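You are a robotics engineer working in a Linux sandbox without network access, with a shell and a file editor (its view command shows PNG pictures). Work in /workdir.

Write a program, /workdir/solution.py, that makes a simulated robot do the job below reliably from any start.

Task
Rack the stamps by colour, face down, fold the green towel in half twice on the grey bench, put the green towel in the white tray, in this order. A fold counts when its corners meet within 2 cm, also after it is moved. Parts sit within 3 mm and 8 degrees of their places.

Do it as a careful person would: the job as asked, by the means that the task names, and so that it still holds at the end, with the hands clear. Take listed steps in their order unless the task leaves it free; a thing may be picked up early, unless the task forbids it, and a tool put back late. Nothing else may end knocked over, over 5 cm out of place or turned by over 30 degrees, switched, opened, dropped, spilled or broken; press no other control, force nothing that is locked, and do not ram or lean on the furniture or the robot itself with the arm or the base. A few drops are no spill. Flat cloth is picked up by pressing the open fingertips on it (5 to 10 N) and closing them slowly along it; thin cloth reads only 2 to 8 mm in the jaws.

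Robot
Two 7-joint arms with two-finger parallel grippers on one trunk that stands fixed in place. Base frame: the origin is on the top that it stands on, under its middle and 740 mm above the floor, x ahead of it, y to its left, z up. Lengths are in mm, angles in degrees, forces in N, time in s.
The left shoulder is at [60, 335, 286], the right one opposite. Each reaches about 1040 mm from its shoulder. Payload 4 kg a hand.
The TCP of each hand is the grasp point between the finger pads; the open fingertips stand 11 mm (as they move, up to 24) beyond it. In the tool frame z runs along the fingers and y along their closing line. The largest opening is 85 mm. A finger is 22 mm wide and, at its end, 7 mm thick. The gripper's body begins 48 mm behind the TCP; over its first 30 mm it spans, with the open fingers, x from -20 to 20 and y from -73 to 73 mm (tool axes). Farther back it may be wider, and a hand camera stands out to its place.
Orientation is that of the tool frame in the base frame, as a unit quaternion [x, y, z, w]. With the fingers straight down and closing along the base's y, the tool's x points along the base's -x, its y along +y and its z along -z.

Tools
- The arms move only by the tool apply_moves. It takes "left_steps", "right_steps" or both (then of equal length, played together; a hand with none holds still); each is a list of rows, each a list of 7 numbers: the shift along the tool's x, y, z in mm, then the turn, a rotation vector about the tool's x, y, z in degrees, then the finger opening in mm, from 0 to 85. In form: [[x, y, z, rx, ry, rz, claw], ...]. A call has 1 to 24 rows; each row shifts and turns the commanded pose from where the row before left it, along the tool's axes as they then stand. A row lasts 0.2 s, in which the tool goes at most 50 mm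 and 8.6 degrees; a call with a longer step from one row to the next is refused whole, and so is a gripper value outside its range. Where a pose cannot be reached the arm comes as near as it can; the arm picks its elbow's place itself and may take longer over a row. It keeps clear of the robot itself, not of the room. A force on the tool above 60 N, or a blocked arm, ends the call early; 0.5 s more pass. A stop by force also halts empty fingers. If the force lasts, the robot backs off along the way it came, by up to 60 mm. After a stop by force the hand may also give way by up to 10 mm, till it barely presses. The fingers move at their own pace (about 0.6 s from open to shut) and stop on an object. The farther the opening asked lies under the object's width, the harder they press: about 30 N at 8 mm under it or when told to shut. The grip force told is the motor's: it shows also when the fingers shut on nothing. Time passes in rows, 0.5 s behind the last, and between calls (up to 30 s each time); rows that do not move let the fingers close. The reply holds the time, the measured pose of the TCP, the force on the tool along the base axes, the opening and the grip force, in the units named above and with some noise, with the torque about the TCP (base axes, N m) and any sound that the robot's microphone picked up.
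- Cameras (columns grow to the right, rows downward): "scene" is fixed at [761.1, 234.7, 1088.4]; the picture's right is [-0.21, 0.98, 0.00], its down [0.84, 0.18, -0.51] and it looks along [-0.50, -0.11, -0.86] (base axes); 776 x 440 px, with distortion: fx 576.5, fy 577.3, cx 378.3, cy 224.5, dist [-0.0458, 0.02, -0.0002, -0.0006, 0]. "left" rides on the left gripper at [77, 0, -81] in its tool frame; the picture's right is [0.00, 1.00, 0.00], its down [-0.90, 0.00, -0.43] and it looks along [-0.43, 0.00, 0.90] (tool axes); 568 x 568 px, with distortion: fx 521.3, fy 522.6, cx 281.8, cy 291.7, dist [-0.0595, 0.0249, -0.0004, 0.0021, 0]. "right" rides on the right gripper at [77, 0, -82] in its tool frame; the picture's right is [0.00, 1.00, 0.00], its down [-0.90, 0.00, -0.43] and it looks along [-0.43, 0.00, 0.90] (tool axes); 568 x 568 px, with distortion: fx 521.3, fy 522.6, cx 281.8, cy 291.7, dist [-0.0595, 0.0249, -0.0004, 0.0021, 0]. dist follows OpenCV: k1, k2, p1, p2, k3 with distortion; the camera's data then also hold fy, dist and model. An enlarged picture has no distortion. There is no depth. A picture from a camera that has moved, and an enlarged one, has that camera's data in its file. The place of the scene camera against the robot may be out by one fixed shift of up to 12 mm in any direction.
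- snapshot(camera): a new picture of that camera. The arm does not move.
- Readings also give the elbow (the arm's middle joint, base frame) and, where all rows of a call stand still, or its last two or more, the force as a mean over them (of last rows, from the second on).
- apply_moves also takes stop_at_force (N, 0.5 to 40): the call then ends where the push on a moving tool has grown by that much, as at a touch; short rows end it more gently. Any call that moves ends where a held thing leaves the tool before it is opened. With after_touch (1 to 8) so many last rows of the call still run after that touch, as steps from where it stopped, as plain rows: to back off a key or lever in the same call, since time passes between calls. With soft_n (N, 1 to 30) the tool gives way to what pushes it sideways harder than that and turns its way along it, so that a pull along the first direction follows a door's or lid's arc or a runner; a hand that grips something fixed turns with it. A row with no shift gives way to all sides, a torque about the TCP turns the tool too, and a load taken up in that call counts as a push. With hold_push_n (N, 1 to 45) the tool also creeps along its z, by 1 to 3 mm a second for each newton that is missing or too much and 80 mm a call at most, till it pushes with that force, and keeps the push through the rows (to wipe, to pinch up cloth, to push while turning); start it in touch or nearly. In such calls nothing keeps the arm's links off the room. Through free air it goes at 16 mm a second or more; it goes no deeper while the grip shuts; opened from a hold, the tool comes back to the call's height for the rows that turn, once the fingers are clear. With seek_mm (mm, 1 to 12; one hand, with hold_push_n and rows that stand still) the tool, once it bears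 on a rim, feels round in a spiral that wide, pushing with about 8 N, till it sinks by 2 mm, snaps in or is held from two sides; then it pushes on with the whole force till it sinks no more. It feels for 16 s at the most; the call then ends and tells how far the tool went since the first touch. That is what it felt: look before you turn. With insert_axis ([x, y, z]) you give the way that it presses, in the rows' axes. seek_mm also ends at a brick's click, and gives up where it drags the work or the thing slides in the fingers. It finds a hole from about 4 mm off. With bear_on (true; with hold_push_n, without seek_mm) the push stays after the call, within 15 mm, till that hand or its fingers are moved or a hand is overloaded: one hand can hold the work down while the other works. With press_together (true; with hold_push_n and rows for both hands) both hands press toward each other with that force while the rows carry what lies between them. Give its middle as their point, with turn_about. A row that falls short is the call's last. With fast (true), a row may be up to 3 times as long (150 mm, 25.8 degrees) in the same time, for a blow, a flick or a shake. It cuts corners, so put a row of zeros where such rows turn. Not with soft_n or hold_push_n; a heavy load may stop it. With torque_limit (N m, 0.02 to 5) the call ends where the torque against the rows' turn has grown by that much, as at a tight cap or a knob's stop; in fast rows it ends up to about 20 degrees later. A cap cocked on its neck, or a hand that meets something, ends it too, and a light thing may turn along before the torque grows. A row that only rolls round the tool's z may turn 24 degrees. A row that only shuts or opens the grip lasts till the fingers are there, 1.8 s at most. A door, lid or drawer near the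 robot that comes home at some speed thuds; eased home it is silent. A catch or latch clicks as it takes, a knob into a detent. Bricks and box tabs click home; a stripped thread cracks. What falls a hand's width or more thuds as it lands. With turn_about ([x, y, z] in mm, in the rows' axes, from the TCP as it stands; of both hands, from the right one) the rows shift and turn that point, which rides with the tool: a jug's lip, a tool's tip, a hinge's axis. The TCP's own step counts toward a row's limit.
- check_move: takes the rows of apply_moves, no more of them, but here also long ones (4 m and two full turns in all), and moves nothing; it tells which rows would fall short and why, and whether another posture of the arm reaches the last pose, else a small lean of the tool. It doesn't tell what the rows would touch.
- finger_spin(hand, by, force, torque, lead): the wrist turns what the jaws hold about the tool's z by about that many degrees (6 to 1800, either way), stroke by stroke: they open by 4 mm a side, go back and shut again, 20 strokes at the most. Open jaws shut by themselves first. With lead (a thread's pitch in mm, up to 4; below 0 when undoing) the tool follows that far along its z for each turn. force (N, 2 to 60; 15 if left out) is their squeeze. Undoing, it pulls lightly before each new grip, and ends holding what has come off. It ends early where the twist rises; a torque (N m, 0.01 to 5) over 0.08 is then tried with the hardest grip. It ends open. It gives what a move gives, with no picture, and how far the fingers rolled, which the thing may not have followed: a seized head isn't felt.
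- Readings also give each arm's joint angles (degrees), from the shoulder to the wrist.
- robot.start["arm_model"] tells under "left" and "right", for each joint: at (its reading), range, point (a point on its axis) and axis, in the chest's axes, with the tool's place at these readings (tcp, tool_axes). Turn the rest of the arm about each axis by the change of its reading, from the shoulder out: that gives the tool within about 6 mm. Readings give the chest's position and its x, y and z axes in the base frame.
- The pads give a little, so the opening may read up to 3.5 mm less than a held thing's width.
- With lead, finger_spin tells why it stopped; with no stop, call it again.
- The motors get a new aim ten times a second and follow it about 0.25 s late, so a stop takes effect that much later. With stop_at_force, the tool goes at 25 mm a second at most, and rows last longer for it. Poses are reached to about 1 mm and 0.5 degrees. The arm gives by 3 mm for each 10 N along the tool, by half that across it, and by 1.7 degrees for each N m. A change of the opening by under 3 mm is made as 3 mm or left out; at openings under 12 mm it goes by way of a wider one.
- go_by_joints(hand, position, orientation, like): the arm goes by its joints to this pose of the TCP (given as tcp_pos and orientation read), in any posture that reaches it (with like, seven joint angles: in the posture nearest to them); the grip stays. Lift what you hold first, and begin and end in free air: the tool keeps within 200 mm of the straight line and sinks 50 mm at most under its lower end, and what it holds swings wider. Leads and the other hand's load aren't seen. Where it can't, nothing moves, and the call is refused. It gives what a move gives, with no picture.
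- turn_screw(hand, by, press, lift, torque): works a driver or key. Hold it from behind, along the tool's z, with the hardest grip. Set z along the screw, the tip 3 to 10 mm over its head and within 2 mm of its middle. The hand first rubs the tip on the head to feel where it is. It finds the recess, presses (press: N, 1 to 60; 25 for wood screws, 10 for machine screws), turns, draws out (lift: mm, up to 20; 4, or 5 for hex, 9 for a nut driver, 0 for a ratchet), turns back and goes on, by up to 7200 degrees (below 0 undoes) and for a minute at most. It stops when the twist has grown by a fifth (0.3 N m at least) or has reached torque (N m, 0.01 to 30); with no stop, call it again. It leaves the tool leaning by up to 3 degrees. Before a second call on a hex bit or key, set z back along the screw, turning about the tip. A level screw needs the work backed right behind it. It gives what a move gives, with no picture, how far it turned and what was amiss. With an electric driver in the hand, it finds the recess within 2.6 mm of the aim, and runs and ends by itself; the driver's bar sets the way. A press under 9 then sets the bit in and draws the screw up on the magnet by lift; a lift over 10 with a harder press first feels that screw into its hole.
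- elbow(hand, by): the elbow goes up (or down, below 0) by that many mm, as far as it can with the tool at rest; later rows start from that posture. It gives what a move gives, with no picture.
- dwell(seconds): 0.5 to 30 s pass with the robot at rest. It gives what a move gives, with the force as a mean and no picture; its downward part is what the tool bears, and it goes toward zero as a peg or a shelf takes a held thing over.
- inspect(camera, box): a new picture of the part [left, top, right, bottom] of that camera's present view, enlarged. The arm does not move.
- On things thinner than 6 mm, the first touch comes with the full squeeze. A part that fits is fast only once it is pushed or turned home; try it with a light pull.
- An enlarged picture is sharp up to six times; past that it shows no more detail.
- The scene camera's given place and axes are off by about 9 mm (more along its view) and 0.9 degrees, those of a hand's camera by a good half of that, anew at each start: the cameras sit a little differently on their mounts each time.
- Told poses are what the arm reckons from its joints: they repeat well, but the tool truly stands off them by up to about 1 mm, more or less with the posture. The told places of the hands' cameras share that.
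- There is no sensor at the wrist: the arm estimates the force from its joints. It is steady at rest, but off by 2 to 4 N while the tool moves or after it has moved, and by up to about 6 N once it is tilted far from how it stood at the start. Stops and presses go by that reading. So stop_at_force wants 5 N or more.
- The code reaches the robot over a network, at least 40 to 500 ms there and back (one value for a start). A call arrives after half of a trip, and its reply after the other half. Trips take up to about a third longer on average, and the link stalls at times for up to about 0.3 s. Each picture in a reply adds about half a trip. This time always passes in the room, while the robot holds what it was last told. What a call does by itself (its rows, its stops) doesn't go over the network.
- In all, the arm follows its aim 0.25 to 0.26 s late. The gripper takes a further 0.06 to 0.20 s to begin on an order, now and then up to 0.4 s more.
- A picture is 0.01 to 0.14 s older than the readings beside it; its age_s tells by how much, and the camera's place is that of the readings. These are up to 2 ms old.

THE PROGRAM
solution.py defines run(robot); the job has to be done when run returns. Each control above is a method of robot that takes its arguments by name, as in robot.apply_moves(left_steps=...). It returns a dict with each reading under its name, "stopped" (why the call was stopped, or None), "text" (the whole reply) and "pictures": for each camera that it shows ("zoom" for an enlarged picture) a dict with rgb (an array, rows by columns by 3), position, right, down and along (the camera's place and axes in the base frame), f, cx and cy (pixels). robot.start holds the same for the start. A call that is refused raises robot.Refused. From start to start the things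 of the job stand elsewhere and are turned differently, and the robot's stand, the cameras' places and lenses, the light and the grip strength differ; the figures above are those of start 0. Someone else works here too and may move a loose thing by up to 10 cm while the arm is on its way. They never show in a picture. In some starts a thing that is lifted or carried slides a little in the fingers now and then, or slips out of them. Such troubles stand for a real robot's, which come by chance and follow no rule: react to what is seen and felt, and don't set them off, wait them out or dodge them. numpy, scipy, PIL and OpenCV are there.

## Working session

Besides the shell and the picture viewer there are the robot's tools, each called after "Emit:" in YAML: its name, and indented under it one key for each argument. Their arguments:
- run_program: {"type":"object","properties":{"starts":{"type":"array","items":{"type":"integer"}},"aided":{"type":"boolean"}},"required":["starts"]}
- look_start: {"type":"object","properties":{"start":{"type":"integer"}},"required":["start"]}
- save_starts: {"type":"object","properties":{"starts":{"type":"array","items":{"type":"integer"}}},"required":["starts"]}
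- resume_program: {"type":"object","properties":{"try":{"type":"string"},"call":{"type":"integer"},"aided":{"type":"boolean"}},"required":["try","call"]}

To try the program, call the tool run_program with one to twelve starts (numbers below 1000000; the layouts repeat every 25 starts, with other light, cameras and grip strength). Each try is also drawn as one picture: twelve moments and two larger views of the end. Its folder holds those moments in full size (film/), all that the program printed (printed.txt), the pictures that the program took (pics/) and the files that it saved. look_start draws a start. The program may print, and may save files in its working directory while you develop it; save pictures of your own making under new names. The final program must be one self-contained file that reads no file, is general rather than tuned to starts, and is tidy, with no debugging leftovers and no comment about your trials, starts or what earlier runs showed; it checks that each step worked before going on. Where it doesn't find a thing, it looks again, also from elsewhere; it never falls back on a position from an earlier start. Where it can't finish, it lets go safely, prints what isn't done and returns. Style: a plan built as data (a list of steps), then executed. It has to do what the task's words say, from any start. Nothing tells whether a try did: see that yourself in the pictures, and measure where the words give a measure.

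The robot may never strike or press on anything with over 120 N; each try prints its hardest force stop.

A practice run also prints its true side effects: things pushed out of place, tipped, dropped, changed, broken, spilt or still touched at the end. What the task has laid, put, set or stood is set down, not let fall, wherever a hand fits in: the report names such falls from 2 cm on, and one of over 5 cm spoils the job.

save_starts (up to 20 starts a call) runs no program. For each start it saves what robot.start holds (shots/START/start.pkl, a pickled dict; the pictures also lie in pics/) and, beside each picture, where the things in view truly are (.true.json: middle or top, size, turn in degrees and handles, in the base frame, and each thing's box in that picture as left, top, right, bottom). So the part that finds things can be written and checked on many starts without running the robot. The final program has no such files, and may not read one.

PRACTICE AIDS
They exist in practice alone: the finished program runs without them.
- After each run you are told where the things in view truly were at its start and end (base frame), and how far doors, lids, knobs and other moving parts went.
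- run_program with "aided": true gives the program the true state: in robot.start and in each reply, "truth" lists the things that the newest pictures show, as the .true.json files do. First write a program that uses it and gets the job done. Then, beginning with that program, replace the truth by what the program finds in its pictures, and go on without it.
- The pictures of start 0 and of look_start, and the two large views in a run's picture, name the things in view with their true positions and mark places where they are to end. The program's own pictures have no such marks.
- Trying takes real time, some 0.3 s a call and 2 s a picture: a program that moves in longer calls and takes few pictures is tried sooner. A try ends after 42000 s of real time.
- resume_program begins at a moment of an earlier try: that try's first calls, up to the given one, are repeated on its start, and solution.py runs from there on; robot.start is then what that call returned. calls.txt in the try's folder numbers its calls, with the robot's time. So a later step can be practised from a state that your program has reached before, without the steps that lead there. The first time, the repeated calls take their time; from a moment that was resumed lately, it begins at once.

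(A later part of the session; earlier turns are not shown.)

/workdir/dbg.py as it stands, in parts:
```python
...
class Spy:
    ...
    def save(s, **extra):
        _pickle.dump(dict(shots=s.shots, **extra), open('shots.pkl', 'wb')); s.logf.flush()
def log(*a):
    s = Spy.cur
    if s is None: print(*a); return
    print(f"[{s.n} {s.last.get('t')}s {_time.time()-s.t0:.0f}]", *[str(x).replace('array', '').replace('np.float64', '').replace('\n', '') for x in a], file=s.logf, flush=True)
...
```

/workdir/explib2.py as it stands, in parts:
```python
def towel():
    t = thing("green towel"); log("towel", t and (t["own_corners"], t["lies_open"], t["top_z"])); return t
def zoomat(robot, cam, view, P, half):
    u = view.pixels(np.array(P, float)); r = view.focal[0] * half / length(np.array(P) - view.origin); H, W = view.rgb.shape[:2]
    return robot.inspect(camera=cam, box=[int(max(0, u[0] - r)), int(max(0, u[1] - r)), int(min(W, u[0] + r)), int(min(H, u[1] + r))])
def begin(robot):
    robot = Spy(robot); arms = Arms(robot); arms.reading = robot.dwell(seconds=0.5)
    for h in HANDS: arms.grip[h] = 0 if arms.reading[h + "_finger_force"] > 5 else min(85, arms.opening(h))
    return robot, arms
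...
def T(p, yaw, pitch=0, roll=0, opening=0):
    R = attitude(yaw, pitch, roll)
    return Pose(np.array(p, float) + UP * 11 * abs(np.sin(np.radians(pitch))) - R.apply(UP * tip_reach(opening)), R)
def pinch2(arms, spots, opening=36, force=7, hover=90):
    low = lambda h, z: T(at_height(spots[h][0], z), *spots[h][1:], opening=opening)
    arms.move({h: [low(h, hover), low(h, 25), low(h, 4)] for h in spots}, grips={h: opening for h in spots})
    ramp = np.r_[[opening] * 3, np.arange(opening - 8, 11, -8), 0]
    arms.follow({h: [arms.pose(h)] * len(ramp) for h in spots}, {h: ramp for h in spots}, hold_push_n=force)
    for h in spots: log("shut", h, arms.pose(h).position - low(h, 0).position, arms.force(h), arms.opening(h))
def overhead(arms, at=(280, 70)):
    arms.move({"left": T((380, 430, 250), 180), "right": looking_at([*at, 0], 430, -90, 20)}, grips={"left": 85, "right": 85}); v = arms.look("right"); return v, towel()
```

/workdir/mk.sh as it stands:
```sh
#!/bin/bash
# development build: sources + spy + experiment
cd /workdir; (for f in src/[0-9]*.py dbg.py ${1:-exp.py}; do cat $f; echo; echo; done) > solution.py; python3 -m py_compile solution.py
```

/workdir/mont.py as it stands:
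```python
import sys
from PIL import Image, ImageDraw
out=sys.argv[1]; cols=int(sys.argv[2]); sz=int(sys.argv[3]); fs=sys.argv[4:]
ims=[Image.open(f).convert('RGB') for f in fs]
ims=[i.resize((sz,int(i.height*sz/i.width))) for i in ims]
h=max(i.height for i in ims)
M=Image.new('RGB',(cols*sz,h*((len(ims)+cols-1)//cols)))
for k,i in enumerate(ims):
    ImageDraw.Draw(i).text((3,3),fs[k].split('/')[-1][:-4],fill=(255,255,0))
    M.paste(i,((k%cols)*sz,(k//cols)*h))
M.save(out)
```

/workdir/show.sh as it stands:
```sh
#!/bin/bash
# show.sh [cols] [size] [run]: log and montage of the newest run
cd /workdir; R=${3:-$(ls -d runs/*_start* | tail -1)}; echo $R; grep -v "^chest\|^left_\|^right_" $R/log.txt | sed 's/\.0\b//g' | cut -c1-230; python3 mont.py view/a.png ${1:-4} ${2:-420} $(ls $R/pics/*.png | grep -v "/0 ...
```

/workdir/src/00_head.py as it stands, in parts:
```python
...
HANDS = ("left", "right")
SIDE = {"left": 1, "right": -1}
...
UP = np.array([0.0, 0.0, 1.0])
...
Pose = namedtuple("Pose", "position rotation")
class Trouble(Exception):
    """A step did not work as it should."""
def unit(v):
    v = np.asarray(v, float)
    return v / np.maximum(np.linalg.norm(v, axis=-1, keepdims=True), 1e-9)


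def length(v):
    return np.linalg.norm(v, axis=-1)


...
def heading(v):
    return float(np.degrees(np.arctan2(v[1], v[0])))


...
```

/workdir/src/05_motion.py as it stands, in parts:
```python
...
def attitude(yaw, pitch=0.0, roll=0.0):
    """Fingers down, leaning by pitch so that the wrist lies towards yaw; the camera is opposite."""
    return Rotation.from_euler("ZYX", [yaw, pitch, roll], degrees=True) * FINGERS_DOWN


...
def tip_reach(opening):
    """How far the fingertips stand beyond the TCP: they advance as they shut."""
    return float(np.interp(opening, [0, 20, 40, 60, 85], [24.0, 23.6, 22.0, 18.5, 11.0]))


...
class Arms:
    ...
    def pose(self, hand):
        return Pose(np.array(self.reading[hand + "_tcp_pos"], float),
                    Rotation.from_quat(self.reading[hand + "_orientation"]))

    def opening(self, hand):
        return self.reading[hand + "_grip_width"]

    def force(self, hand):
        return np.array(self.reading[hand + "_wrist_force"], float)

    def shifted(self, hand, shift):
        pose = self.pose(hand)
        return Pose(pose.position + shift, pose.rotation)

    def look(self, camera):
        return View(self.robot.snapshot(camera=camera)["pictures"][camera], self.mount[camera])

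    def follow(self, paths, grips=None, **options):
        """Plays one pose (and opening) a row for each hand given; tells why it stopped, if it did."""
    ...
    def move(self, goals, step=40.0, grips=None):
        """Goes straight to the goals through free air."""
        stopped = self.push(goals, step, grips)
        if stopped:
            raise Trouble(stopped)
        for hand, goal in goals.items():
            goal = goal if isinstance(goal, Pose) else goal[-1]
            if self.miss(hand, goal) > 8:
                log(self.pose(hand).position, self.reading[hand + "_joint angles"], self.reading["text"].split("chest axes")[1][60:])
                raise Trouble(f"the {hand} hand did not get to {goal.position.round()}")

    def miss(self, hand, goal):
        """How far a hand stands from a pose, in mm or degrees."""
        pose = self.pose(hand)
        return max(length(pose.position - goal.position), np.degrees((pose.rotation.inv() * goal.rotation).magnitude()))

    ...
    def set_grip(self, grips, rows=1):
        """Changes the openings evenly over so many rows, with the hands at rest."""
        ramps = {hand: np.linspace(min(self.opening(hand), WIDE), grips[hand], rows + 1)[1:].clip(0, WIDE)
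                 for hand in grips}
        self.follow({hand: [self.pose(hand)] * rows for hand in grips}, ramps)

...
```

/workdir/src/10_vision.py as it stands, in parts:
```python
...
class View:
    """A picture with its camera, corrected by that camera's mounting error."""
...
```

View /workdir/runs/014_start13/film.png

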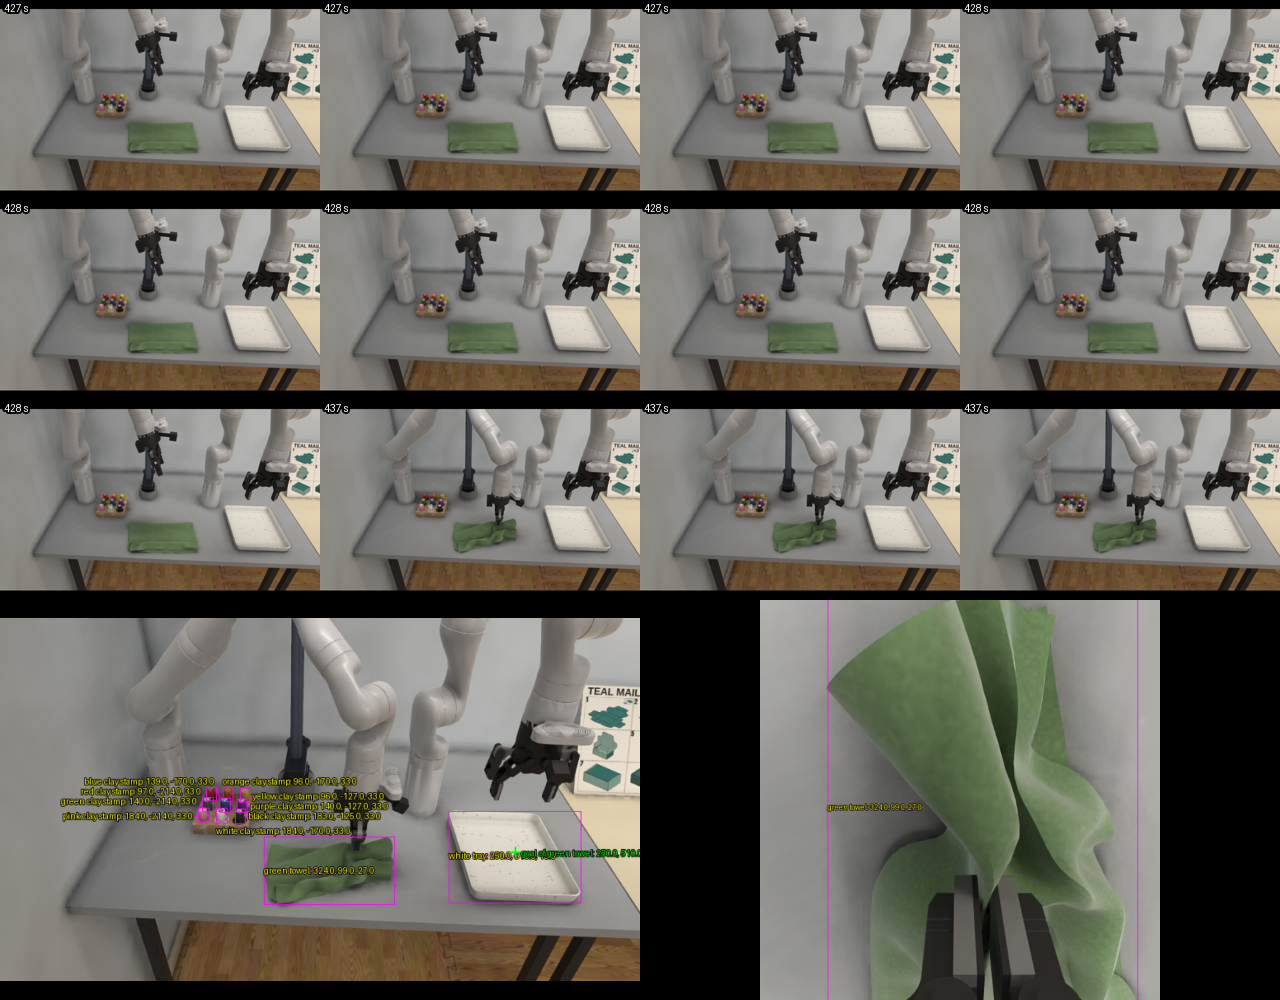

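```bash
cd /workdir
sed -n '/^def run/,$p' runs/012_start13/solution.py; grep -v "^chest" runs/012_start13/log.txt | cut -c1-200; sed -n '/^def run/,$p' runs/011_start13/solution.py;  sed -n '/^def run/,$p' runs/010_start13/solution.py; sed -n '/^def run/,$p' runs/009_start13/solution.py
```

```text
def run(robot):
    robot, arms = begin(robot)
    try:
        sc = View(robot.snapshot(camera="scene")["pictures"]["scene"])
        L = 258
        pair = lambda pts: {h: [T((x, 70 + SIDE[h] * L / 2, z), 90 * SIDE[h], p * (h == "left"), r * SIDE[h]) for x, z, p, r in pts] for h in HANDS}
        arms.move(pair([(300, 395, 0, 0), (425, 395, 0, 0)]), 30); zoomat(robot, "scene", sc, [425, 75, 200], 280); towel()
        arms.move(pair([(170, 140, -10, 0), (110, 20, -15, 20)]), 20); towel()
        arms.set_grip({h: 36 for h in HANDS}); arms.move({h: arms.shifted(h, 150 * UP + [30, 0, 0]) for h in HANDS}, 35)
        v, t = overhead(arms)
        a, b = np.array(t["own_corners"][0]), np.array(t["own_corners"][1]); e = unit(at_height(b - a, 0)); n = np.cross(UP, e); th = heading(e)
        pinch2(arms, {"left": (b - 14 * e + 10 * n, th), "right": (a + 14 * e + 10 * n, th - 180)}); arms.look("left")
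        L = length(b - a) - 28; log(L)
        arms.move(pair([(330, 200, 0, 0), (300, 385, 0, 0), (425, 385, 0, 0)]), 30); zoomat(robot, "scene", sc, [425, 75, 200], 280); towel()
        arms.move(pair([(205, 165, 0, 0)]), 20); zoomat(robot, "scene", sc, [300, 75, 50], 250); towel()
        arms.move(pair([(260, 165, 0, 0), (330, 125, 0, 0)]), 20); arms.look("left"); arms.look("right"); t = towel()
        a, b = np.array(t["own_corners"][3]), np.array(t["own_corners"][2]); e = unit(at_height(b - a, 0)); n = np.cross(UP, e); th = heading(e)
        arms.move({"left": [T(b - 14 * e + k * n + z * UP, th) for k, z in ((45, 70), (22, 8))], "right": [T(a + 14 * e + k * n + z * UP, th - 180) for k, z in ((45, 70), (22, 8))]}, 15)
        arms.look("left"); towel()
        arms.set_grip({h: 44 for h in HANDS}); arms.look("left"); towel()
        arms.move({h: arms.shifted(h, 100 * UP) for h in HANDS}, 25); arms.look("left")
        overhead(arms); zoomat(robot, "scene", sc, [300, 75, 0], 200)
    except Trouble as e:
        log("TROUBLE", e)
    finally:
        robot.save(mount=arms.mount)


[4 378.6s 13] towel ([[481.0, -72.0, 40.0], [438.0, 197.0, 58.0], [425.0, 214.0, 396.0], [424.0, -73.0, 394.0]], 0.14, 412.0)
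[6 385.4s 35] towel ([[481.0, -72.0, 40.0], [438.0, 197.0, 58.0], [425.0, 214.0, 396.0], [424.0, -73.0, 394.0]], 0.14, 412.0)
[10 391.9s 44] towel ([[423.0, -75.0, 6.0], [370.0, 204.0, 4.0], [132.0, 194.0, 48.0], [93.0, -58.0, 28.0]], 0.77, 48.0)
[12 403.8s 69] shut left [ 0.71 -0.18  3.38] [-2.1 -0.9  6.5] 3.2
[12 403.8s 69] shut right [0.14 1.11 7.88] [-0.2 -1.5  7.2] 2.0
[13 403.8s 70] 255.9964788514111
[15 409.1s 87] towel ([[425.0, -70.0, 401.0], [424.0, 212.0, 385.0], [404.0, 232.0, 22.0], [424.0, -51.0, 21.0]], 0.08, 404.0)
[17 413.8s 100] towel ([[207.0, -69.0, 183.0], [207.0, 210.0, 167.0], [409.0, 235.0, 3.0], [416.0, -49.0, 11.0]], 0.58, 185.0)
[20 416.4s 110] towel ([[331.0, -69.0, 143.0], [330.0, 212.0, 127.0], [409.0, 235.0, 3.0], [416.0, -49.0, 11.0]], 0.46, 145.0)
[22 419.3s 120] towel ([[394.0, -46.0, 38.0], [388.0, 234.0, 14.0], [409.0, 235.0, 2.0], [415.0, -49.0, 12.0]], 0.47, 40.0)
[24 420.7s 125] towel ([[403.0, -52.0, 28.0], [394.0, 236.0, 5.0], [410.0, 235.0, 1.0], [415.0, -49.0, 12.0]], 0.47, 28.0)
[28 426.8s 132] towel ([[426.0, -44.0, 10.0], [404.0, 234.0, 7.0], [410.0, 235.0, 2.0], [416.0, -50.0, 12.0]], 0.47, 35.0)
def run(robot):
    robot, arms = begin(robot)
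    try:
        sc = View(robot.snapshot(camera="scene")["pictures"]["scene"]); t = towel()
        arms.set_grip({"right": 50}); arms.move({"right": arms.shifted("right", 100 * UP)})
        a, b = np.array(t["own_corners"][3]), np.array(t["own_corners"][2]); e = unit(at_height(b - a, 0)); n = np.cross(e, UP); th = heading(e)
        pinch2(arms, {"left": (b - 18 * e + 10 * n, th), "right": (a + 14 * e + 10 * n, th - 180)})
        L = length(b - a) - 32
        pair = lambda pts, roll=0: {h: [T((x, 70 + SIDE[h] * L / 2, z), 90 * SIDE[h]) for x, z in pts] for h in HANDS}
        arms.move({h: arms.shifted(h, 150 * UP) for h in HANDS}, 30)
        arms.move(pair([(230, 320)]), 30); zoomat(robot, "scene", sc, [250, 75, 150], 280); towel(); log(arms.opening("left"), arms.opening("right"), arms.force("left"), arms.force("right"))
        arms.move(pair([(110, 310)]), 20)
        arms.move(pair([(330, 60), (415, 12)]), 20); zoomat(robot, "scene", sc, [280, 75, 0], 250); towel()
        arms.set_grip({h: 36 for h in HANDS}); arms.move({h: arms.shifted(h, 100 * UP) for h in HANDS}, 25)
        overhead(arms)
    except Trouble as e:
        log("TROUBLE", e)
    finally:
        robot.save(mount=arms.mount)


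def run(robot):
    robot, arms = begin(robot)
    P = lambda x, y, z, *a: Pose(np.array([x, y, z], float), attitude(*a))
    try:
        sc = View(robot.snapshot(camera="scene")["pictures"]["scene"]); log(angles_of(arms.pose("right").rotation))
        arms.move({"right": P(330, 230, 470, -100, 45)}, 20)
        zoomat(robot, "scene", sc, [330, 230, 230], 280); towel()
        arms.move({"right": P(330, -140, 70, -90, 10)}, 20)
        arms.move({"right": P(330, -220, 50, -90, 0)}, 20)
        arms.move({"left": looking_at([330, 70, 0], 380, 90, 20)}); arms.look("left"); t = towel()
        c = np.array(t["own_corners"][2]); d = unit(at_height(arms.pose("right").position - c, 0))
        pinch(arms, "left", c + 22 * d, heading(-d)); arms.look("left")
        L = length(arms.pose("left").position - arms.pose("right").position) - 5; log(L)
        arms.move({"left": P(250, 75 + L / 2, 270, 90), "right": P(250, 75 - L / 2, 270, -90)}, 20)
        zoomat(robot, "scene", sc, [250, 75, 150], 280); towel(); log(arms.force("left"), arms.force("right"))
        arms.move({"left": P(160, 50 + L / 2, 260, 90), "right": P(160, 50 - L / 2, 260, -90)}, 20)
        arms.move({"left": P(400, 50 + L / 2, 40, 90), "right": P(400, 50 - L / 2, 40, -90)}, 20)
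        arms.set_grip({"left": 50}, 3); arms.move({"left": arms.shifted("left", 100 * UP)})
        arms.move({"left": looking_at([300, 70, 0], 380, 90, 20)}, grips={"left": 85}); arms.look("left"); t = towel()
        zoomat(robot, "scene", sc, [280, 75, 0], 280)
    except Trouble as e:
        log("TROUBLE", e)
    finally:
        robot.save(mount=arms.mount)


def run(robot):
    robot, arms = begin(robot)
    try:
        arms.move({"left": Pose(np.array([330., -50, 330]), attitude(130))}, grips={"left": 85})
        arms.move({"left": Pose(np.array([300., 560, 330]), attitude(200))})
        arms.swing("right", Pose(np.array([380., -100, 400]), attitude(-90)))
        arms.move({"right": looking_at([190, 150, 0], 400, -90, 20)}); arms.look("right"); t = towel()
        c = np.array(t["own_corners"][0]); mid = np.array(t["centre"]); d = unit(at_height(mid - c, 0))
        arms.move({"right": looking_at(c + 40 * d, 220, -90, 20)}); arms.look("right")
        pinch(arms, "right", c + 18 * d, heading(d)); arms.look("right"); towel()
        sc = View(robot.snapshot(camera="scene")["pictures"]["scene"])
        for z in (150, 300, 450, 520):
            arms.move({"right": Pose(np.array([280, 120, z]), arms.pose("right").rotation)}, 20)
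            zoomat(robot, "scene", sc, [280, 120, z / 2], 280); towel(); log(arms.opening("right"), arms.force("right"))
    except Trouble as e:
        log("TROUBLE", e)
    finally:
        robot.save(mount=arms.mount)
```

```bash
cd /workdir && sed -i 's/if self.miss(hand, goal) > 8:/if self.miss(hand, goal) > 15:/' src/05_motion.py && cat > exp2.py <<'EOF'
def run(robot):
    robot, arms = begin(robot)
    try:
        sc = View(robot.snapshot(camera="scene")["pictures"]["scene"]); t = towel(); log(t["corners"])
        a, b = np.array([244.5, 79, 0]), np.array([414, 94, 0]); e = unit(b - a); n = np.cross(UP, e); th = heading(e)
        pa, pb = a + 20 * e, b - 20 * e
        arms.move({"right": T(pa + 200 * UP, th, -5)}); arms.move({"left": T(pb + [40, 0, 200], th + 180, -5)})
        pinch2(arms, {"left": (pb, th + 180, -5), "right": (pa, th, -5)}, 60, 10); arms.look("left"); arms.look("right")
        def both(pts): return {"left": [T(pb + n * s + z * UP, th + 180, -5, -r) for s, z, r in pts], "right": [T(pa + n * s + z * UP, th, -5, r) for s, z, r in pts]}
        arms.move(both([(0, 150, 0), (60, 150, 0)]), 15); zoomat(robot, "scene", sc, [330, 120, 70], 160); towel(); log(arms.opening("left"), arms.opening("right"))
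        arms.move(both([(-70, 25, 15), (-100, 10, 25)]), 15); zoomat(robot, "scene", sc, [330, 60, 30], 160); towel()
        arms.set_grip({h: 28 for h in HANDS}); arms.look("left")
        arms.move(both([(-125, 50, 25), (-125, 150, 0)]), 25)
        v, t = overhead(arms); zoomat(robot, "right", v, [330, 50, 0], 130); zoomat(robot, "scene", sc, [330, 50, 0], 130); log(t["corners"])
    except Trouble as e:
        log("TROUBLE", e)
    finally:
        robot.save(mount=arms.mount)
EOF
./mk.sh "explib2.py exp2.py"
```

```text
(no output)
```

Emit:
resume_program:
  try: "012_start13"
  call: 260
  aided: true

```text
start 13: the program ran to its end; ended at 455 s after 12 calls; force stops 1, the hardest at 69 N; side effects: clay towel is still touched; picture: runs/015_start13/film.png
truly, at the start (base frame, mm): red clay stamp middle [337.0, -38.0, 25.0], turned -29.0 degrees; orange clay stamp middle [75.0, -256.0, 25.0], turned -54.0 degrees; yellow clay stamp middle [268.0, -307.0, 25.0], turned 21.0 degrees; green clay stamp middle [229.0, -112.0, 25.0], turned -45.0 degrees; blue clay stamp middle [226.0, -226.0, 25.0], turned 64.0 degrees; purple clay stamp middle [323.0, -157.0, 25.0], turned 66.0 degrees; pink clay stamp middle [367.0, -250.0, 25.0], turned 57.0 degrees; white clay stamp middle [240.0, -163.0, 25.0], turned 125.0 degrees; black clay stamp middle [240.0, 18.0, 25.0], turned -5.0 degrees; green towel middle [179.0, 123.0, 20.0], its own corners [[291.0, 185.0, 1.0], [193.0, 156.0, 1.0], [12.0, 123.0, 1.0], [120.0, 16.0, 1.0]], 27% lying open; grey bench top [100.0, 150.0, 0.0], turned 90.0 degrees; towel tray top [250.0, 510.0, 4.0], turned 90.0 degrees
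truly, at the end (base frame, mm): red clay stamp middle [97.0, -214.0, 33.0], turned 16.0 degrees; orange clay stamp middle [96.0, -170.0, 33.0], turned 79.0 degrees; yellow clay stamp middle [96.0, -127.0, 33.0], turned 20.0 degrees; green clay stamp middle [140.0, -214.0, 33.0], turned 59.0 degrees; blue clay stamp middle [139.0, -170.0, 33.0], turned 78.0 degrees; purple clay stamp middle [140.0, -127.0, 33.0], turned 51.0 degrees; pink clay stamp middle [184.0, -214.0, 33.0], turned 12.0 degrees; white clay stamp middle [184.0, -170.0, 33.0], turned 125.0 degrees; black clay stamp middle [183.0, -125.0, 33.0], turned 85.0 degrees; green towel middle [303.0, 51.0, 31.0], its own corners [[379.0, 28.0, 4.0], [341.0, 115.0, 2.0], [403.0, 68.0, 1.0], [395.0, 77.0, 1.0]], 16% lying open; grey bench top [100.0, 150.0, 0.0], turned 90.0 degrees; towel tray top [250.0, 510.0, 4.0], turned 90.0 degrees
```

```bash
cd /workdir && ./show.sh 4 420
```

```text
runs/015_start13
[2 428.2s 2] towel ([[426, -44, 10], [404, 234, 7], [410, 235, 2], [416, -50, 12]], 0.47, 35)
[2 428.2s 2] [[233, 226, 1], [256, -71, 15], [426, -44, 10], [410, 235, 2]]
[6 442.6s 41] shut left [ 1.22 -0.58  7.81] [-1.8  2.7  9.9] 3.2
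[6 442.6s 41] shut right [1.68 1.68 6.61] [ 2.1 -0.2  9.7] 4.8
[10 446.8s 65] towel ([[428, 115, 45], [422, 168, 41], [428, 153, 40], [388, 128, 13]], 0.1, 168)
[10 446.8s 65] 3.2 4.8
[12 455.2s 111]   [stop] stopped in row 12 (right hand): the force on the tool passed its limit at 69 N (the readings are from after th
[12 455.2s 111] TROUBLE stopped in row 12 (right hand): the force on the tool passed its limit at 69 N (the readings are from after the stop) (hand on the other arm); the commanded pose is now the measured one
```

View /workdir/view/a.png

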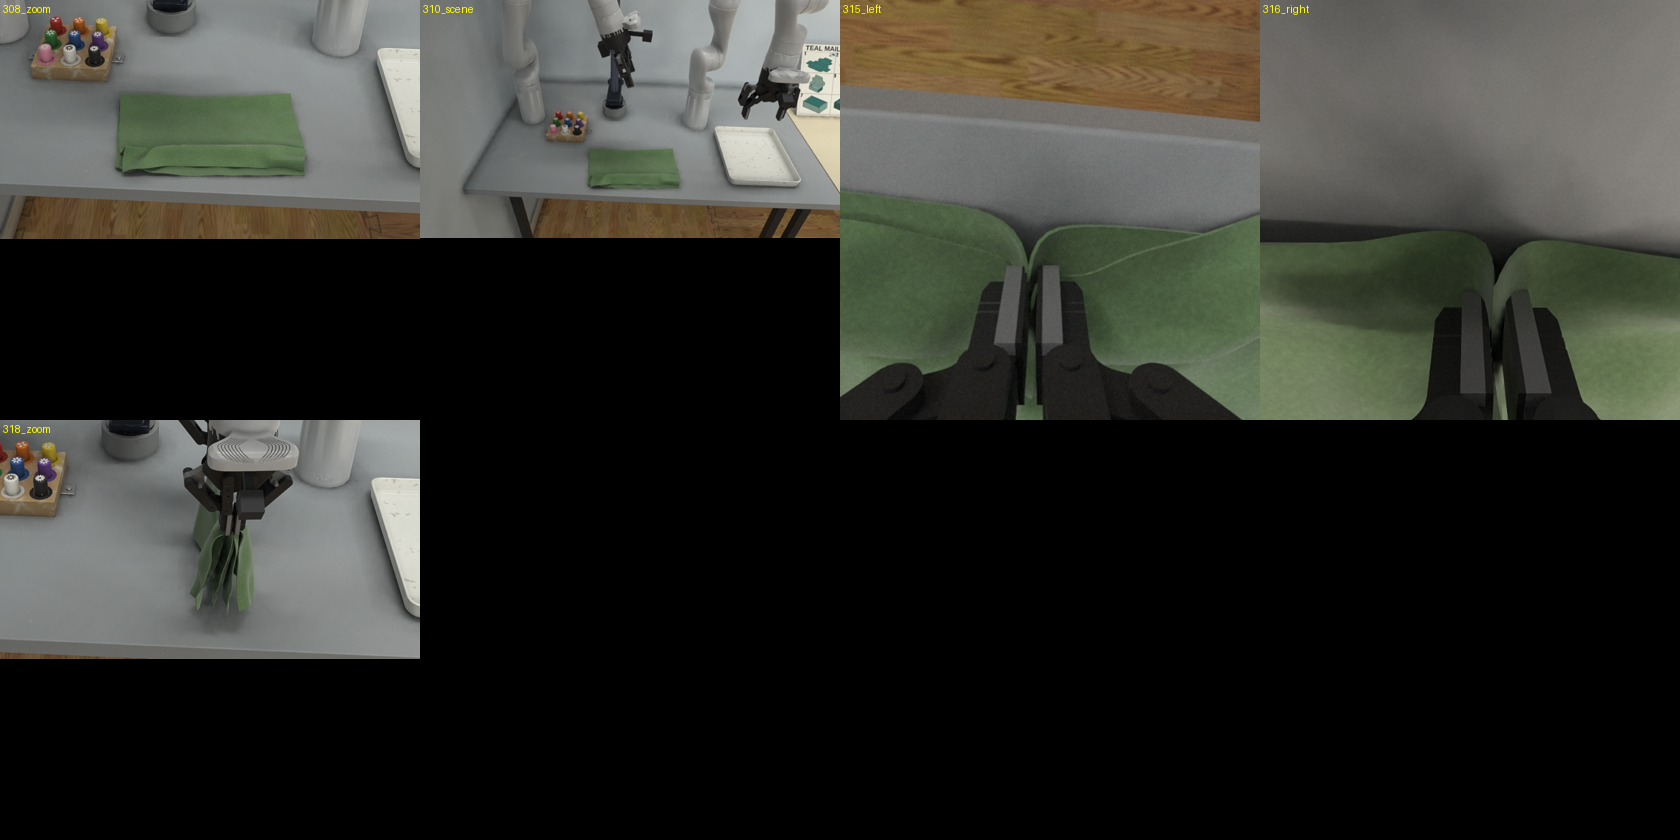

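```bash
cd /workdir && ls runs/015_start13/film && python3 mont.py view/a.png 2 800 $(ls runs/015_start13/film/* | tail -3 | head -1) $(ls runs/015_start13/film/* | tail -1) runs/015_start13/pics/318_zoom.png runs/012_start13/pics/$(ls runs/012_start13/pics | grep zoom | sed -n 2p)
```

```text
00_427s.png
01_427s.png
02_428s.png
03_428s.png
04_428s.png
05_428s.png
06_452s.png
07_452s.png
08_452s.png
09_452s.png
10_455s.png
11_455s.png
```

View /workdir/view/a.png

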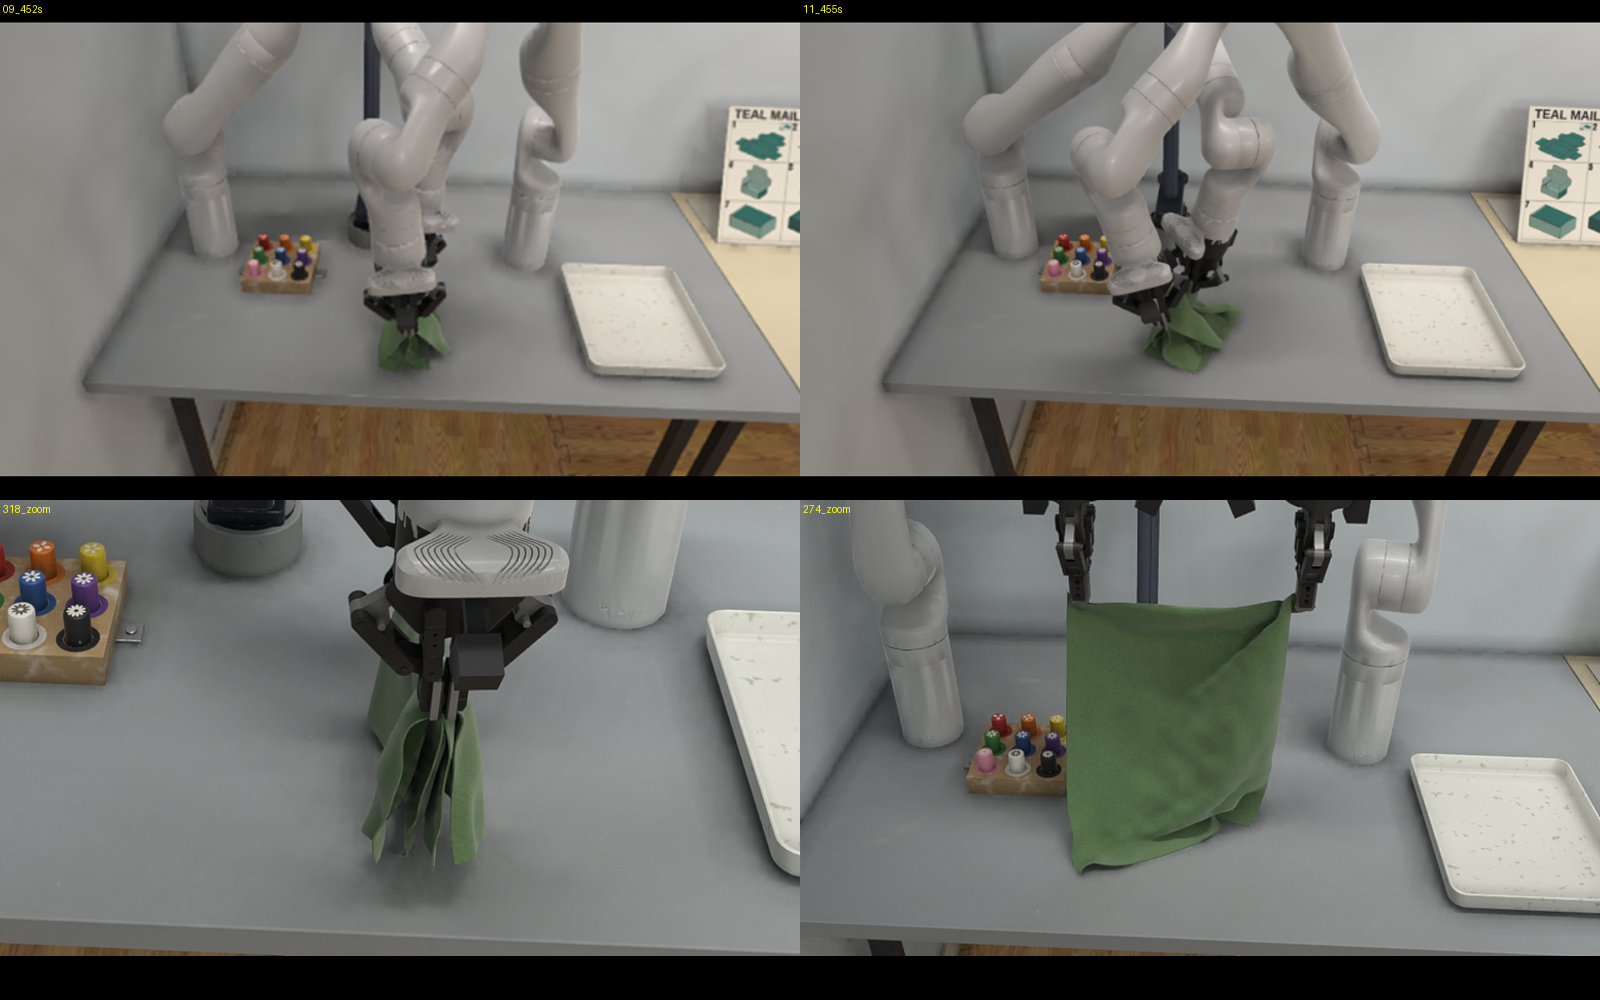

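```bash
cd /workdir
cat > exp2.py <<'EOF'
def run(robot):
    robot, arms = begin(robot)
    try:
        sc = View(robot.snapshot(camera="scene")["pictures"]["scene"]); t = towel(); log(t["corners"])
        a, b = np.array([233, 226, 0]), np.array([405, 234, 0]); e = unit(b - a); n = np.cross(UP, e); th = heading(e)
        op = 48; ins = op / 2 + 10
        pa, pb = a + 18 * e - ins * n, b - 16 * e - ins * n
        arms.move({"right": T(pa + 200 * UP, th, -4)}); arms.move({"left": T(pb + [40, 0, 200], th + 180, -8)})
        pinch2(arms, {"left": (pb, th + 180, -8), "right": (pa, th, -4)}, op, 10); arms.look("left"); arms.look("right")
        def both(pts, o=0): return {"left": [T(pb + 3 * e + n * s + z * UP, th + 180, -8, opening=o) for s, z in pts], "right": [T(pa + n * s + z * UP, th, -4, opening=o) for s, z in pts]}
        arms.move(both([(-60, 130), (-100, 255), (0, 255)]), 20); zoomat(robot, "scene", sc, [330, 180, 120], 200); towel(); log(arms.opening("left"), arms.opening("right"))
        arms.move(both([(-170, 90), (-200, 85)]), 15); zoomat(robot, "scene", sc, [330, 100, 30], 160); towel()
        arms.move(both([(-170, 80), (-140, 55)]), 15); arms.look("left"); t = towel()
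        c = (np.array(t["own_corners"][0]) + t["own_corners"][3]) / 2
        s = (c - pb) @ n - ins - op / 2
        arms.move(both([(s - 5, 30), (s, 12)]), 15); arms.look("left"); towel()
        os = np.r_[0, 0, 0, np.arange(16, op + 9, 8)]
        paths = {h: [Pose(arms.pose(h).position + n * max(o - 4, 0) / 2, arms.pose(h).rotation) for o in os] for h in HANDS}
        arms.follow(paths, {h: os for h in HANDS}, hold_push_n=4); arms.look("left"); towel(); log(arms.force("left"), arms.force("right"))
        arms.move({h: arms.shifted(h, 100 * UP) for h in HANDS}, 25)
        v, t = overhead(arms); zoomat(robot, "right", v, [330, 100, 0], 130); zoomat(robot, "scene", sc, [330, 100, 0], 130); log(t["corners"])
    except Trouble as e:
        log("TROUBLE", e)
    finally:
        robot.save(mount=arms.mount)
EOF
./mk.sh "explib2.py exp2.py"
```

```text
(no output)
```

Emit:
resume_program:
  try: "012_start13"
  call: 260
  aided: true

```text
start 13: the program ran to its end; ended at 468 s after 23 calls; force stops 0; side effects: none; picture: runs/016_start13/film.png
truly, at the start (base frame, mm): red clay stamp middle [337.0, -38.0, 25.0], turned -29.0 degrees; orange clay stamp middle [75.0, -256.0, 25.0], turned -54.0 degrees; yellow clay stamp middle [268.0, -307.0, 25.0], turned 21.0 degrees; green clay stamp middle [229.0, -112.0, 25.0], turned -45.0 degrees; blue clay stamp middle [226.0, -226.0, 25.0], turned 64.0 degrees; purple clay stamp middle [323.0, -157.0, 25.0], turned 66.0 degrees; pink clay stamp middle [367.0, -250.0, 25.0], turned 57.0 degrees; white clay stamp middle [240.0, -163.0, 25.0], turned 125.0 degrees; black clay stamp middle [240.0, 18.0, 25.0], turned -5.0 degrees; green towel middle [179.0, 123.0, 20.0], its own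 corners [[291.0, 185.0, 1.0], [193.0, 156.0, 1.0], [12.0, 123.0, 1.0], [120.0, 16.0, 1.0]], 27% lying open; grey bench top [100.0, 150.0, 0.0], turned 90.0 degrees; towel tray top [250.0, 510.0, 4.0], turned 90.0 degrees
truly, at the end (base frame, mm): red clay stamp middle [97.0, -214.0, 33.0], turned 16.0 degrees; orange clay stamp middle [96.0, -170.0, 33.0], turned 79.0 degrees; yellow clay stamp middle [96.0, -127.0, 33.0], turned 20.0 degrees; green clay stamp middle [140.0, -214.0, 33.0], turned 59.0 degrees; blue clay stamp middle [139.0, -170.0, 33.0], turned 78.0 degrees; purple clay stamp middle [140.0, -127.0, 33.0], turned 51.0 degrees; pink clay stamp middle [184.0, -214.0, 33.0], turned 12.0 degrees; white clay stamp middle [184.0, -170.0, 33.0], turned 125.0 degrees; black clay stamp middle [183.0, -125.0, 33.0], turned 85.0 degrees; green towel middle [296.0, 121.0, 13.0], its own corners [[438.0, 187.0, 4.0], [416.0, 111.0, 9.0], [196.0, 123.0, 1.0], [324.0, 142.0, 1.0]], 30% lying open; grey bench top [100.0, 150.0, 0.0], turned 90.0 degrees; towel tray top [250.0, 510.0, 4.0], turned 90.0 degrees; white tray middle [250.0, 510.0, 15.0], turned 90.0 degrees
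```

```bash
cd /workdir && ./show.sh 4 420
```

```text
runs/016_start13
[2 428.2s 2] towel ([[426, -44, 10], [404, 234, 7], [410, 235, 2], [416, -50, 12]], 0.47, 35)
[2 428.2s 2] [[233, 226, 1], [256, -71, 15], [426, -44, 10], [410, 235, 2]]
[6 445.4s 50] shut left [ 1.44 -0.63  5.07] [-0.3  2.1  9.1] 3.2
[6 445.4s 50] shut right [3.68 2.79 5.38] [3.4 0.1 9.9] 2.8
[10 450.5s 77] towel ([[419, 183, 18], [411, 211, 237], [183, 182, 86], [322, 145, 10]], 0.16, 268)
[10 450.5s 77] 3.2 2.4
[12 455.8s 100] towel ([[429, 185, 7], [422, 6, 70], [210, 96, 1], [323, 139, 3]], 0.36, 102)
[14 457.7s 109] towel ([[429, 185, 7], [418, 69, 40], [209, 100, 1], [323, 139, 3]], 0.33, 73)
[16 459.7s 119] towel ([[432, 187, 6], [420, 110, 2], [209, 103, 1], [323, 139, 1]], 0.28, 42)
[18 462.2s 132] towel ([[438, 187, 4], [416, 112, 9], [199, 123, 1], [324, 142, 1]], 0.3, 40)
[18 462.2s 132] [0.9 0.3 0. ] [ 2.  -1.2 -0.2]
[21 467.6s 140] towel ([[438, 187, 4], [416, 111, 9], [196, 123, 1], [324, 142, 1]], 0.3, 48)
[23 467.6s 141] [[217, 64, 13], [426, 42, 5], [438, 187, 4], [214, 176, 1]]
```

View /workdir/view/a.png

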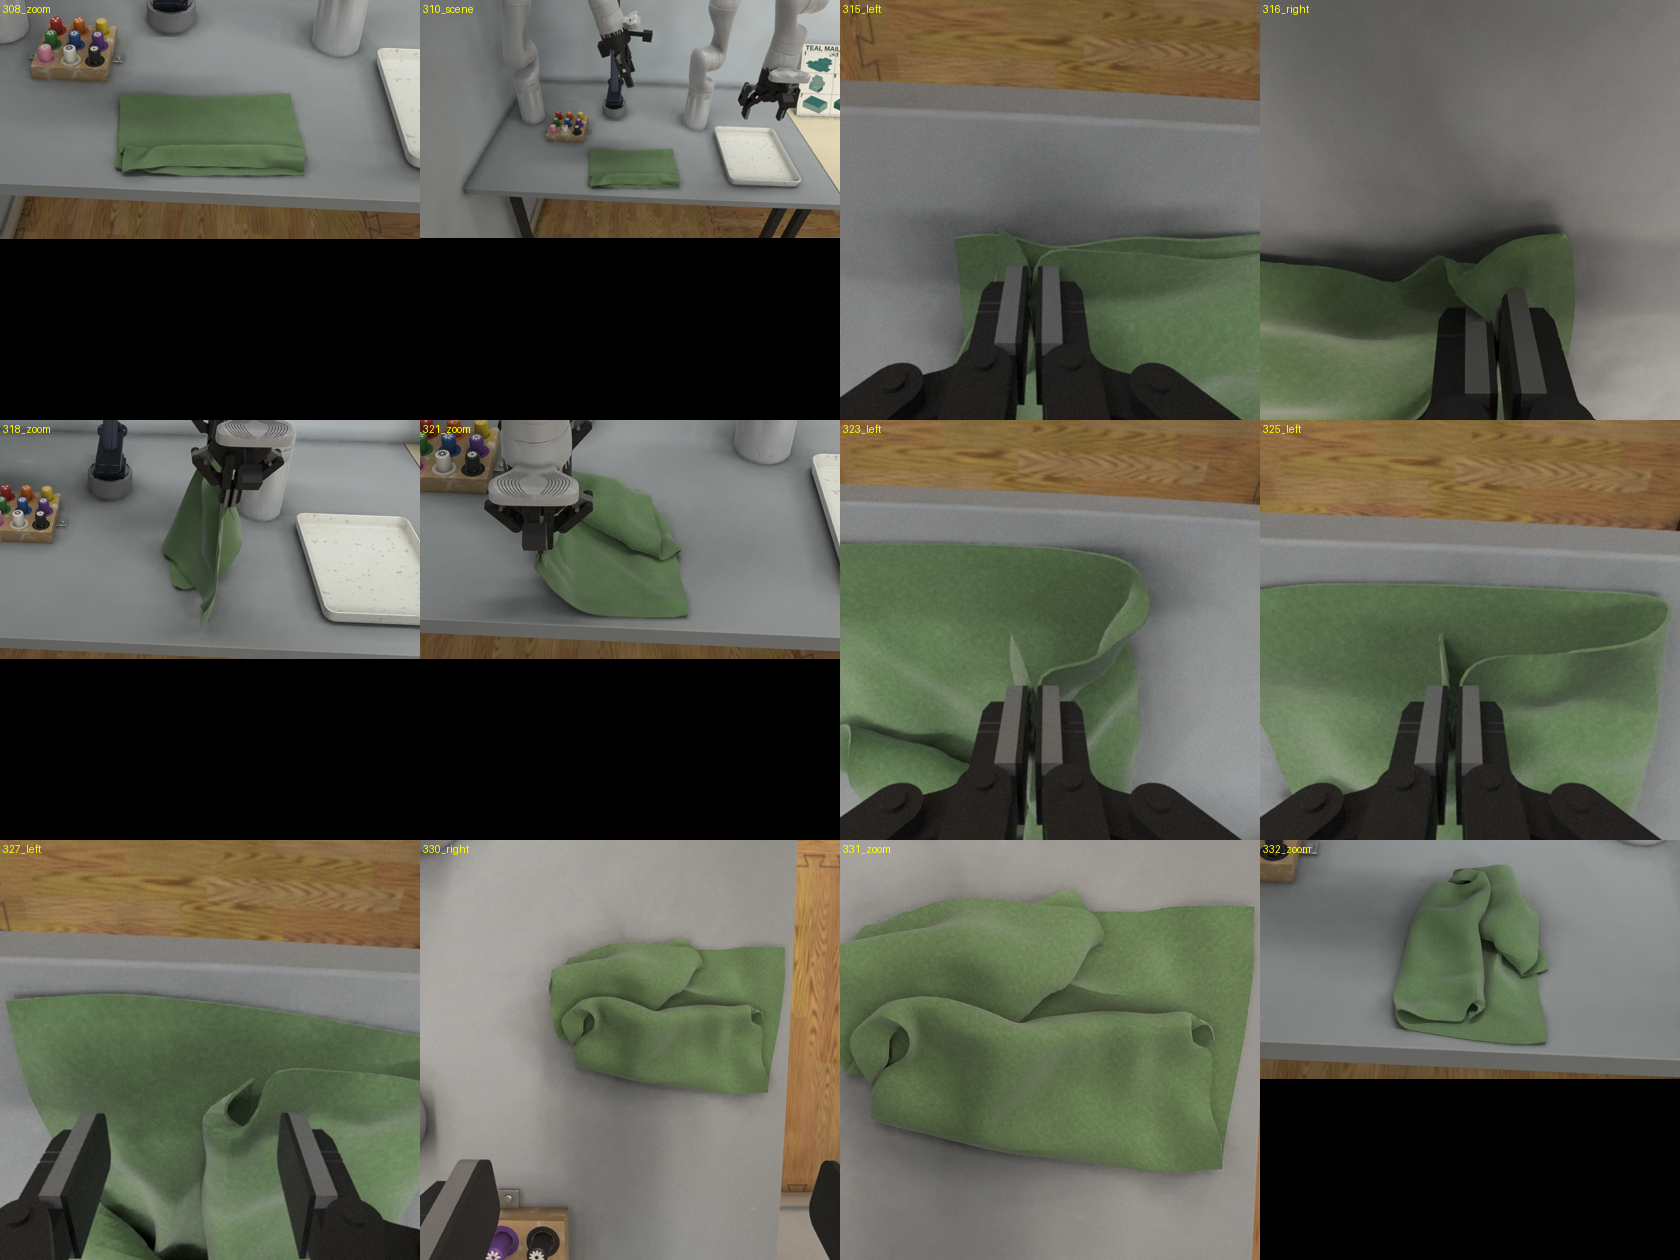

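```bash
cd /workdir
cat >> explib2.py <<'EOF'
from scipy.spatial.transform import Slerp
def glide(arms, ways, step=20, grips=None, **opt):
    paths = {h: [] for h in ways}; gr = {h: [] for h in ways}
    for k, ends in enumerate(zip(*ways.values())):
        legs = [(paths[h][-1] if paths[h] else arms.pose(h), e) for h, e in zip(ways, ends)]
        n = 1 + int(max(max(length(b.position - a.position) / step, np.degrees((a.rotation.inv() * b.rotation).magnitude()) / 7.5) for a, b in legs))
        for h, (a, b) in zip(ways, legs):
            rv = (a.rotation.inv() * b.rotation).as_rotvec()
            paths[h] += [Pose(a.position + (b.position - a.position) * i / n, a.rotation * Rotation.from_rotvec(rv * i / n)) for i in range(1, n + 1)]
            g0 = gr[h][-1] if gr[h] else arms.grip[h]; g1 = np.broadcast_to((grips or {}).get(h, g0), len(ways[h]))[k]
            gr[h] += list(np.linspace(g0, g1, n + 1)[1:])
    stop = arms.follow(paths, gr, **opt)
    m = {h: round(arms.miss(h, ways[h][-1]), 1) for h in ways}
    if stop or max(m.values()) > 4: log("MISS", m, arms.reading["text"].split("chest axes")[1][60:400])
    if stop or max(m.values()) > 25: raise Trouble("stop")
def F(p, side, tilt, beta=0, opening=0, spin=0):
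    """fingertips' middle at p; wrist towards +x by tilt and +y by beta; side=+1: camera towards -y"""
    R = Rotation.from_euler("YX", [tilt, -beta], degrees=True) * attitude(90 * side + spin)
    return Pose(np.array(p, float) - R.apply(UP * tip_reach(opening)), R)
def face(arms, spots, tilt=55, x=449):
    d = np.array([-np.cos(np.radians(tilt)), 0, np.sin(np.radians(tilt))])
    def low(h, dx, z, o): y, side, beta = spots[h]; return F(np.array([x + dx, y, z]) + d * o / 2, side, tilt, beta, o)
    glide(arms, {h: [low(h, 35, 50, 56), low(h, 32, -8, 56), low(h, 0, -28, 56)] for h in spots}, 40, {h: 56 for h in spots})
    for h in spots: arms.look(h)
    glide(arms, {h: [low(h, 0, -14, 38), low(h, 0, 0, 20), low(h, -2, 3, 12), low(h, -2, 3, 0), low(h, -2, 3, 0)] for h in spots}, 8, {h: [38, 20, 12, 0, 0] for h in spots})
    for h in spots: arms.look(h); log("face", h, arms.opening(h), arms.force(h), arms.reading[h + "_joint angles"])
EOF
cat > exp2.py <<'EOF'
def run(robot):
    robot, arms = begin(robot)
    try:
        sc = View(robot.snapshot(camera="scene")["pictures"]["scene"])
        L = 258; Y = 45
        pair = lambda pts: {h: [F((x, Y + SIDE[h] * L / 2, z), SIDE[h], t) for x, z, t in pts] for h in HANDS}
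        glide(arms, pair([(300, 390, 0), (480, 390, 0), (480, 310, 0)]), 30); zoomat(robot, "scene", sc, [450, 50, 130], 280); towel()
        glide(arms, pair([(330, 230, 0), (250, 170, 0)]), 20); arms.look("left"); t = towel()
        for k in range(2):
            dx = {"right": 468 - t["own_corners"][0][0], "left": 468 - t["own_corners"][1][0]}
            dx = {h: dx[h] + min(0, t["own_corners"][h == "left"][2] + 10) for h in dx}
            glide(arms, {h: [arms.shifted(h, np.array([dx[h], 0, 0]))] for h in HANDS}, 15); arms.look("left"); t = towel(); log(dx)
        zoomat(robot, "scene", sc, [400, 50, 0], 200)
        glide(arms, {h: [F((210, Y + SIDE[h] * L / 2, 80), SIDE[h], 5), F((190, Y + SIDE[h] * L / 2, 25), SIDE[h], 20)] for h in HANDS})
        arms.set_grip({h: 36 for h in HANDS}); glide(arms, pair([(260, 160, 10)]), 40)
        overhead(arms, (330, 50))
    except Trouble as e:
        log("TROUBLE", e)
    finally:
        robot.save(mount=arms.mount)
EOF
./mk.sh "explib2.py exp2.py"
```

```text
(no output)
```

Emit:
resume_program:
  try: "011_start13"
  call: 231
  aided: true

```text
start 13: the program ran to its end; ended at 396 s after 16 calls; force stops 0; side effects: none; picture: runs/017_start13/film.png
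truly, at the start (base frame, mm): red clay stamp middle [337.0, -38.0, 25.0], turned -29.0 degrees; orange clay stamp middle [75.0, -256.0, 25.0], turned -54.0 degrees; yellow clay stamp middle [268.0, -307.0, 25.0], turned 21.0 degrees; green clay stamp middle [229.0, -112.0, 25.0], turned -45.0 degrees; blue clay stamp middle [226.0, -226.0, 25.0], turned 64.0 degrees; purple clay stamp middle [323.0, -157.0, 25.0], turned 66.0 degrees; pink clay stamp middle [367.0, -250.0, 25.0], turned 57.0 degrees; white clay stamp middle [240.0, -163.0, 25.0], turned 125.0 degrees; black clay stamp middle [240.0, 18.0, 25.0], turned -5.0 degrees; green towel middle [179.0, 123.0, 20.0], its own corners [[291.0, 185.0, 1.0], [193.0, 156.0, 1.0], [12.0, 123.0, 1.0], [120.0, 16.0, 1.0]], 27% lying open; grey bench top [100.0, 150.0, 0.0], turned 90.0 degrees; towel tray top [250.0, 510.0, 4.0], turned 90.0 degrees
truly, at the end (base frame, mm): red clay stamp middle [97.0, -214.0, 33.0], turned 16.0 degrees; orange clay stamp middle [96.0, -170.0, 33.0], turned 79.0 degrees; yellow clay stamp middle [96.0, -127.0, 33.0], turned 20.0 degrees; green clay stamp middle [140.0, -214.0, 33.0], turned 59.0 degrees; blue clay stamp middle [139.0, -170.0, 33.0], turned 78.0 degrees; purple clay stamp middle [140.0, -127.0, 33.0], turned 51.0 degrees; pink clay stamp middle [184.0, -214.0, 33.0], turned 12.0 degrees; white clay stamp middle [184.0, -170.0, 33.0], turned 125.0 degrees; black clay stamp middle [183.0, -125.0, 33.0], turned 85.0 degrees; green towel middle [267.0, 38.0, 3.0], its own corners [[425.0, -103.0, 6.0], [422.0, 181.0, 4.0], [159.0, 185.0, 2.0], [158.0, -100.0, 7.0]], 70% lying open; grey bench top [100.0, 150.0, 0.0], turned 90.0 degrees; towel tray top [250.0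, 510.0, 4.0], turned 90.0 degrees; white tray middle [250.0, 510.0, 15.0], turned 90.0 degrees
```

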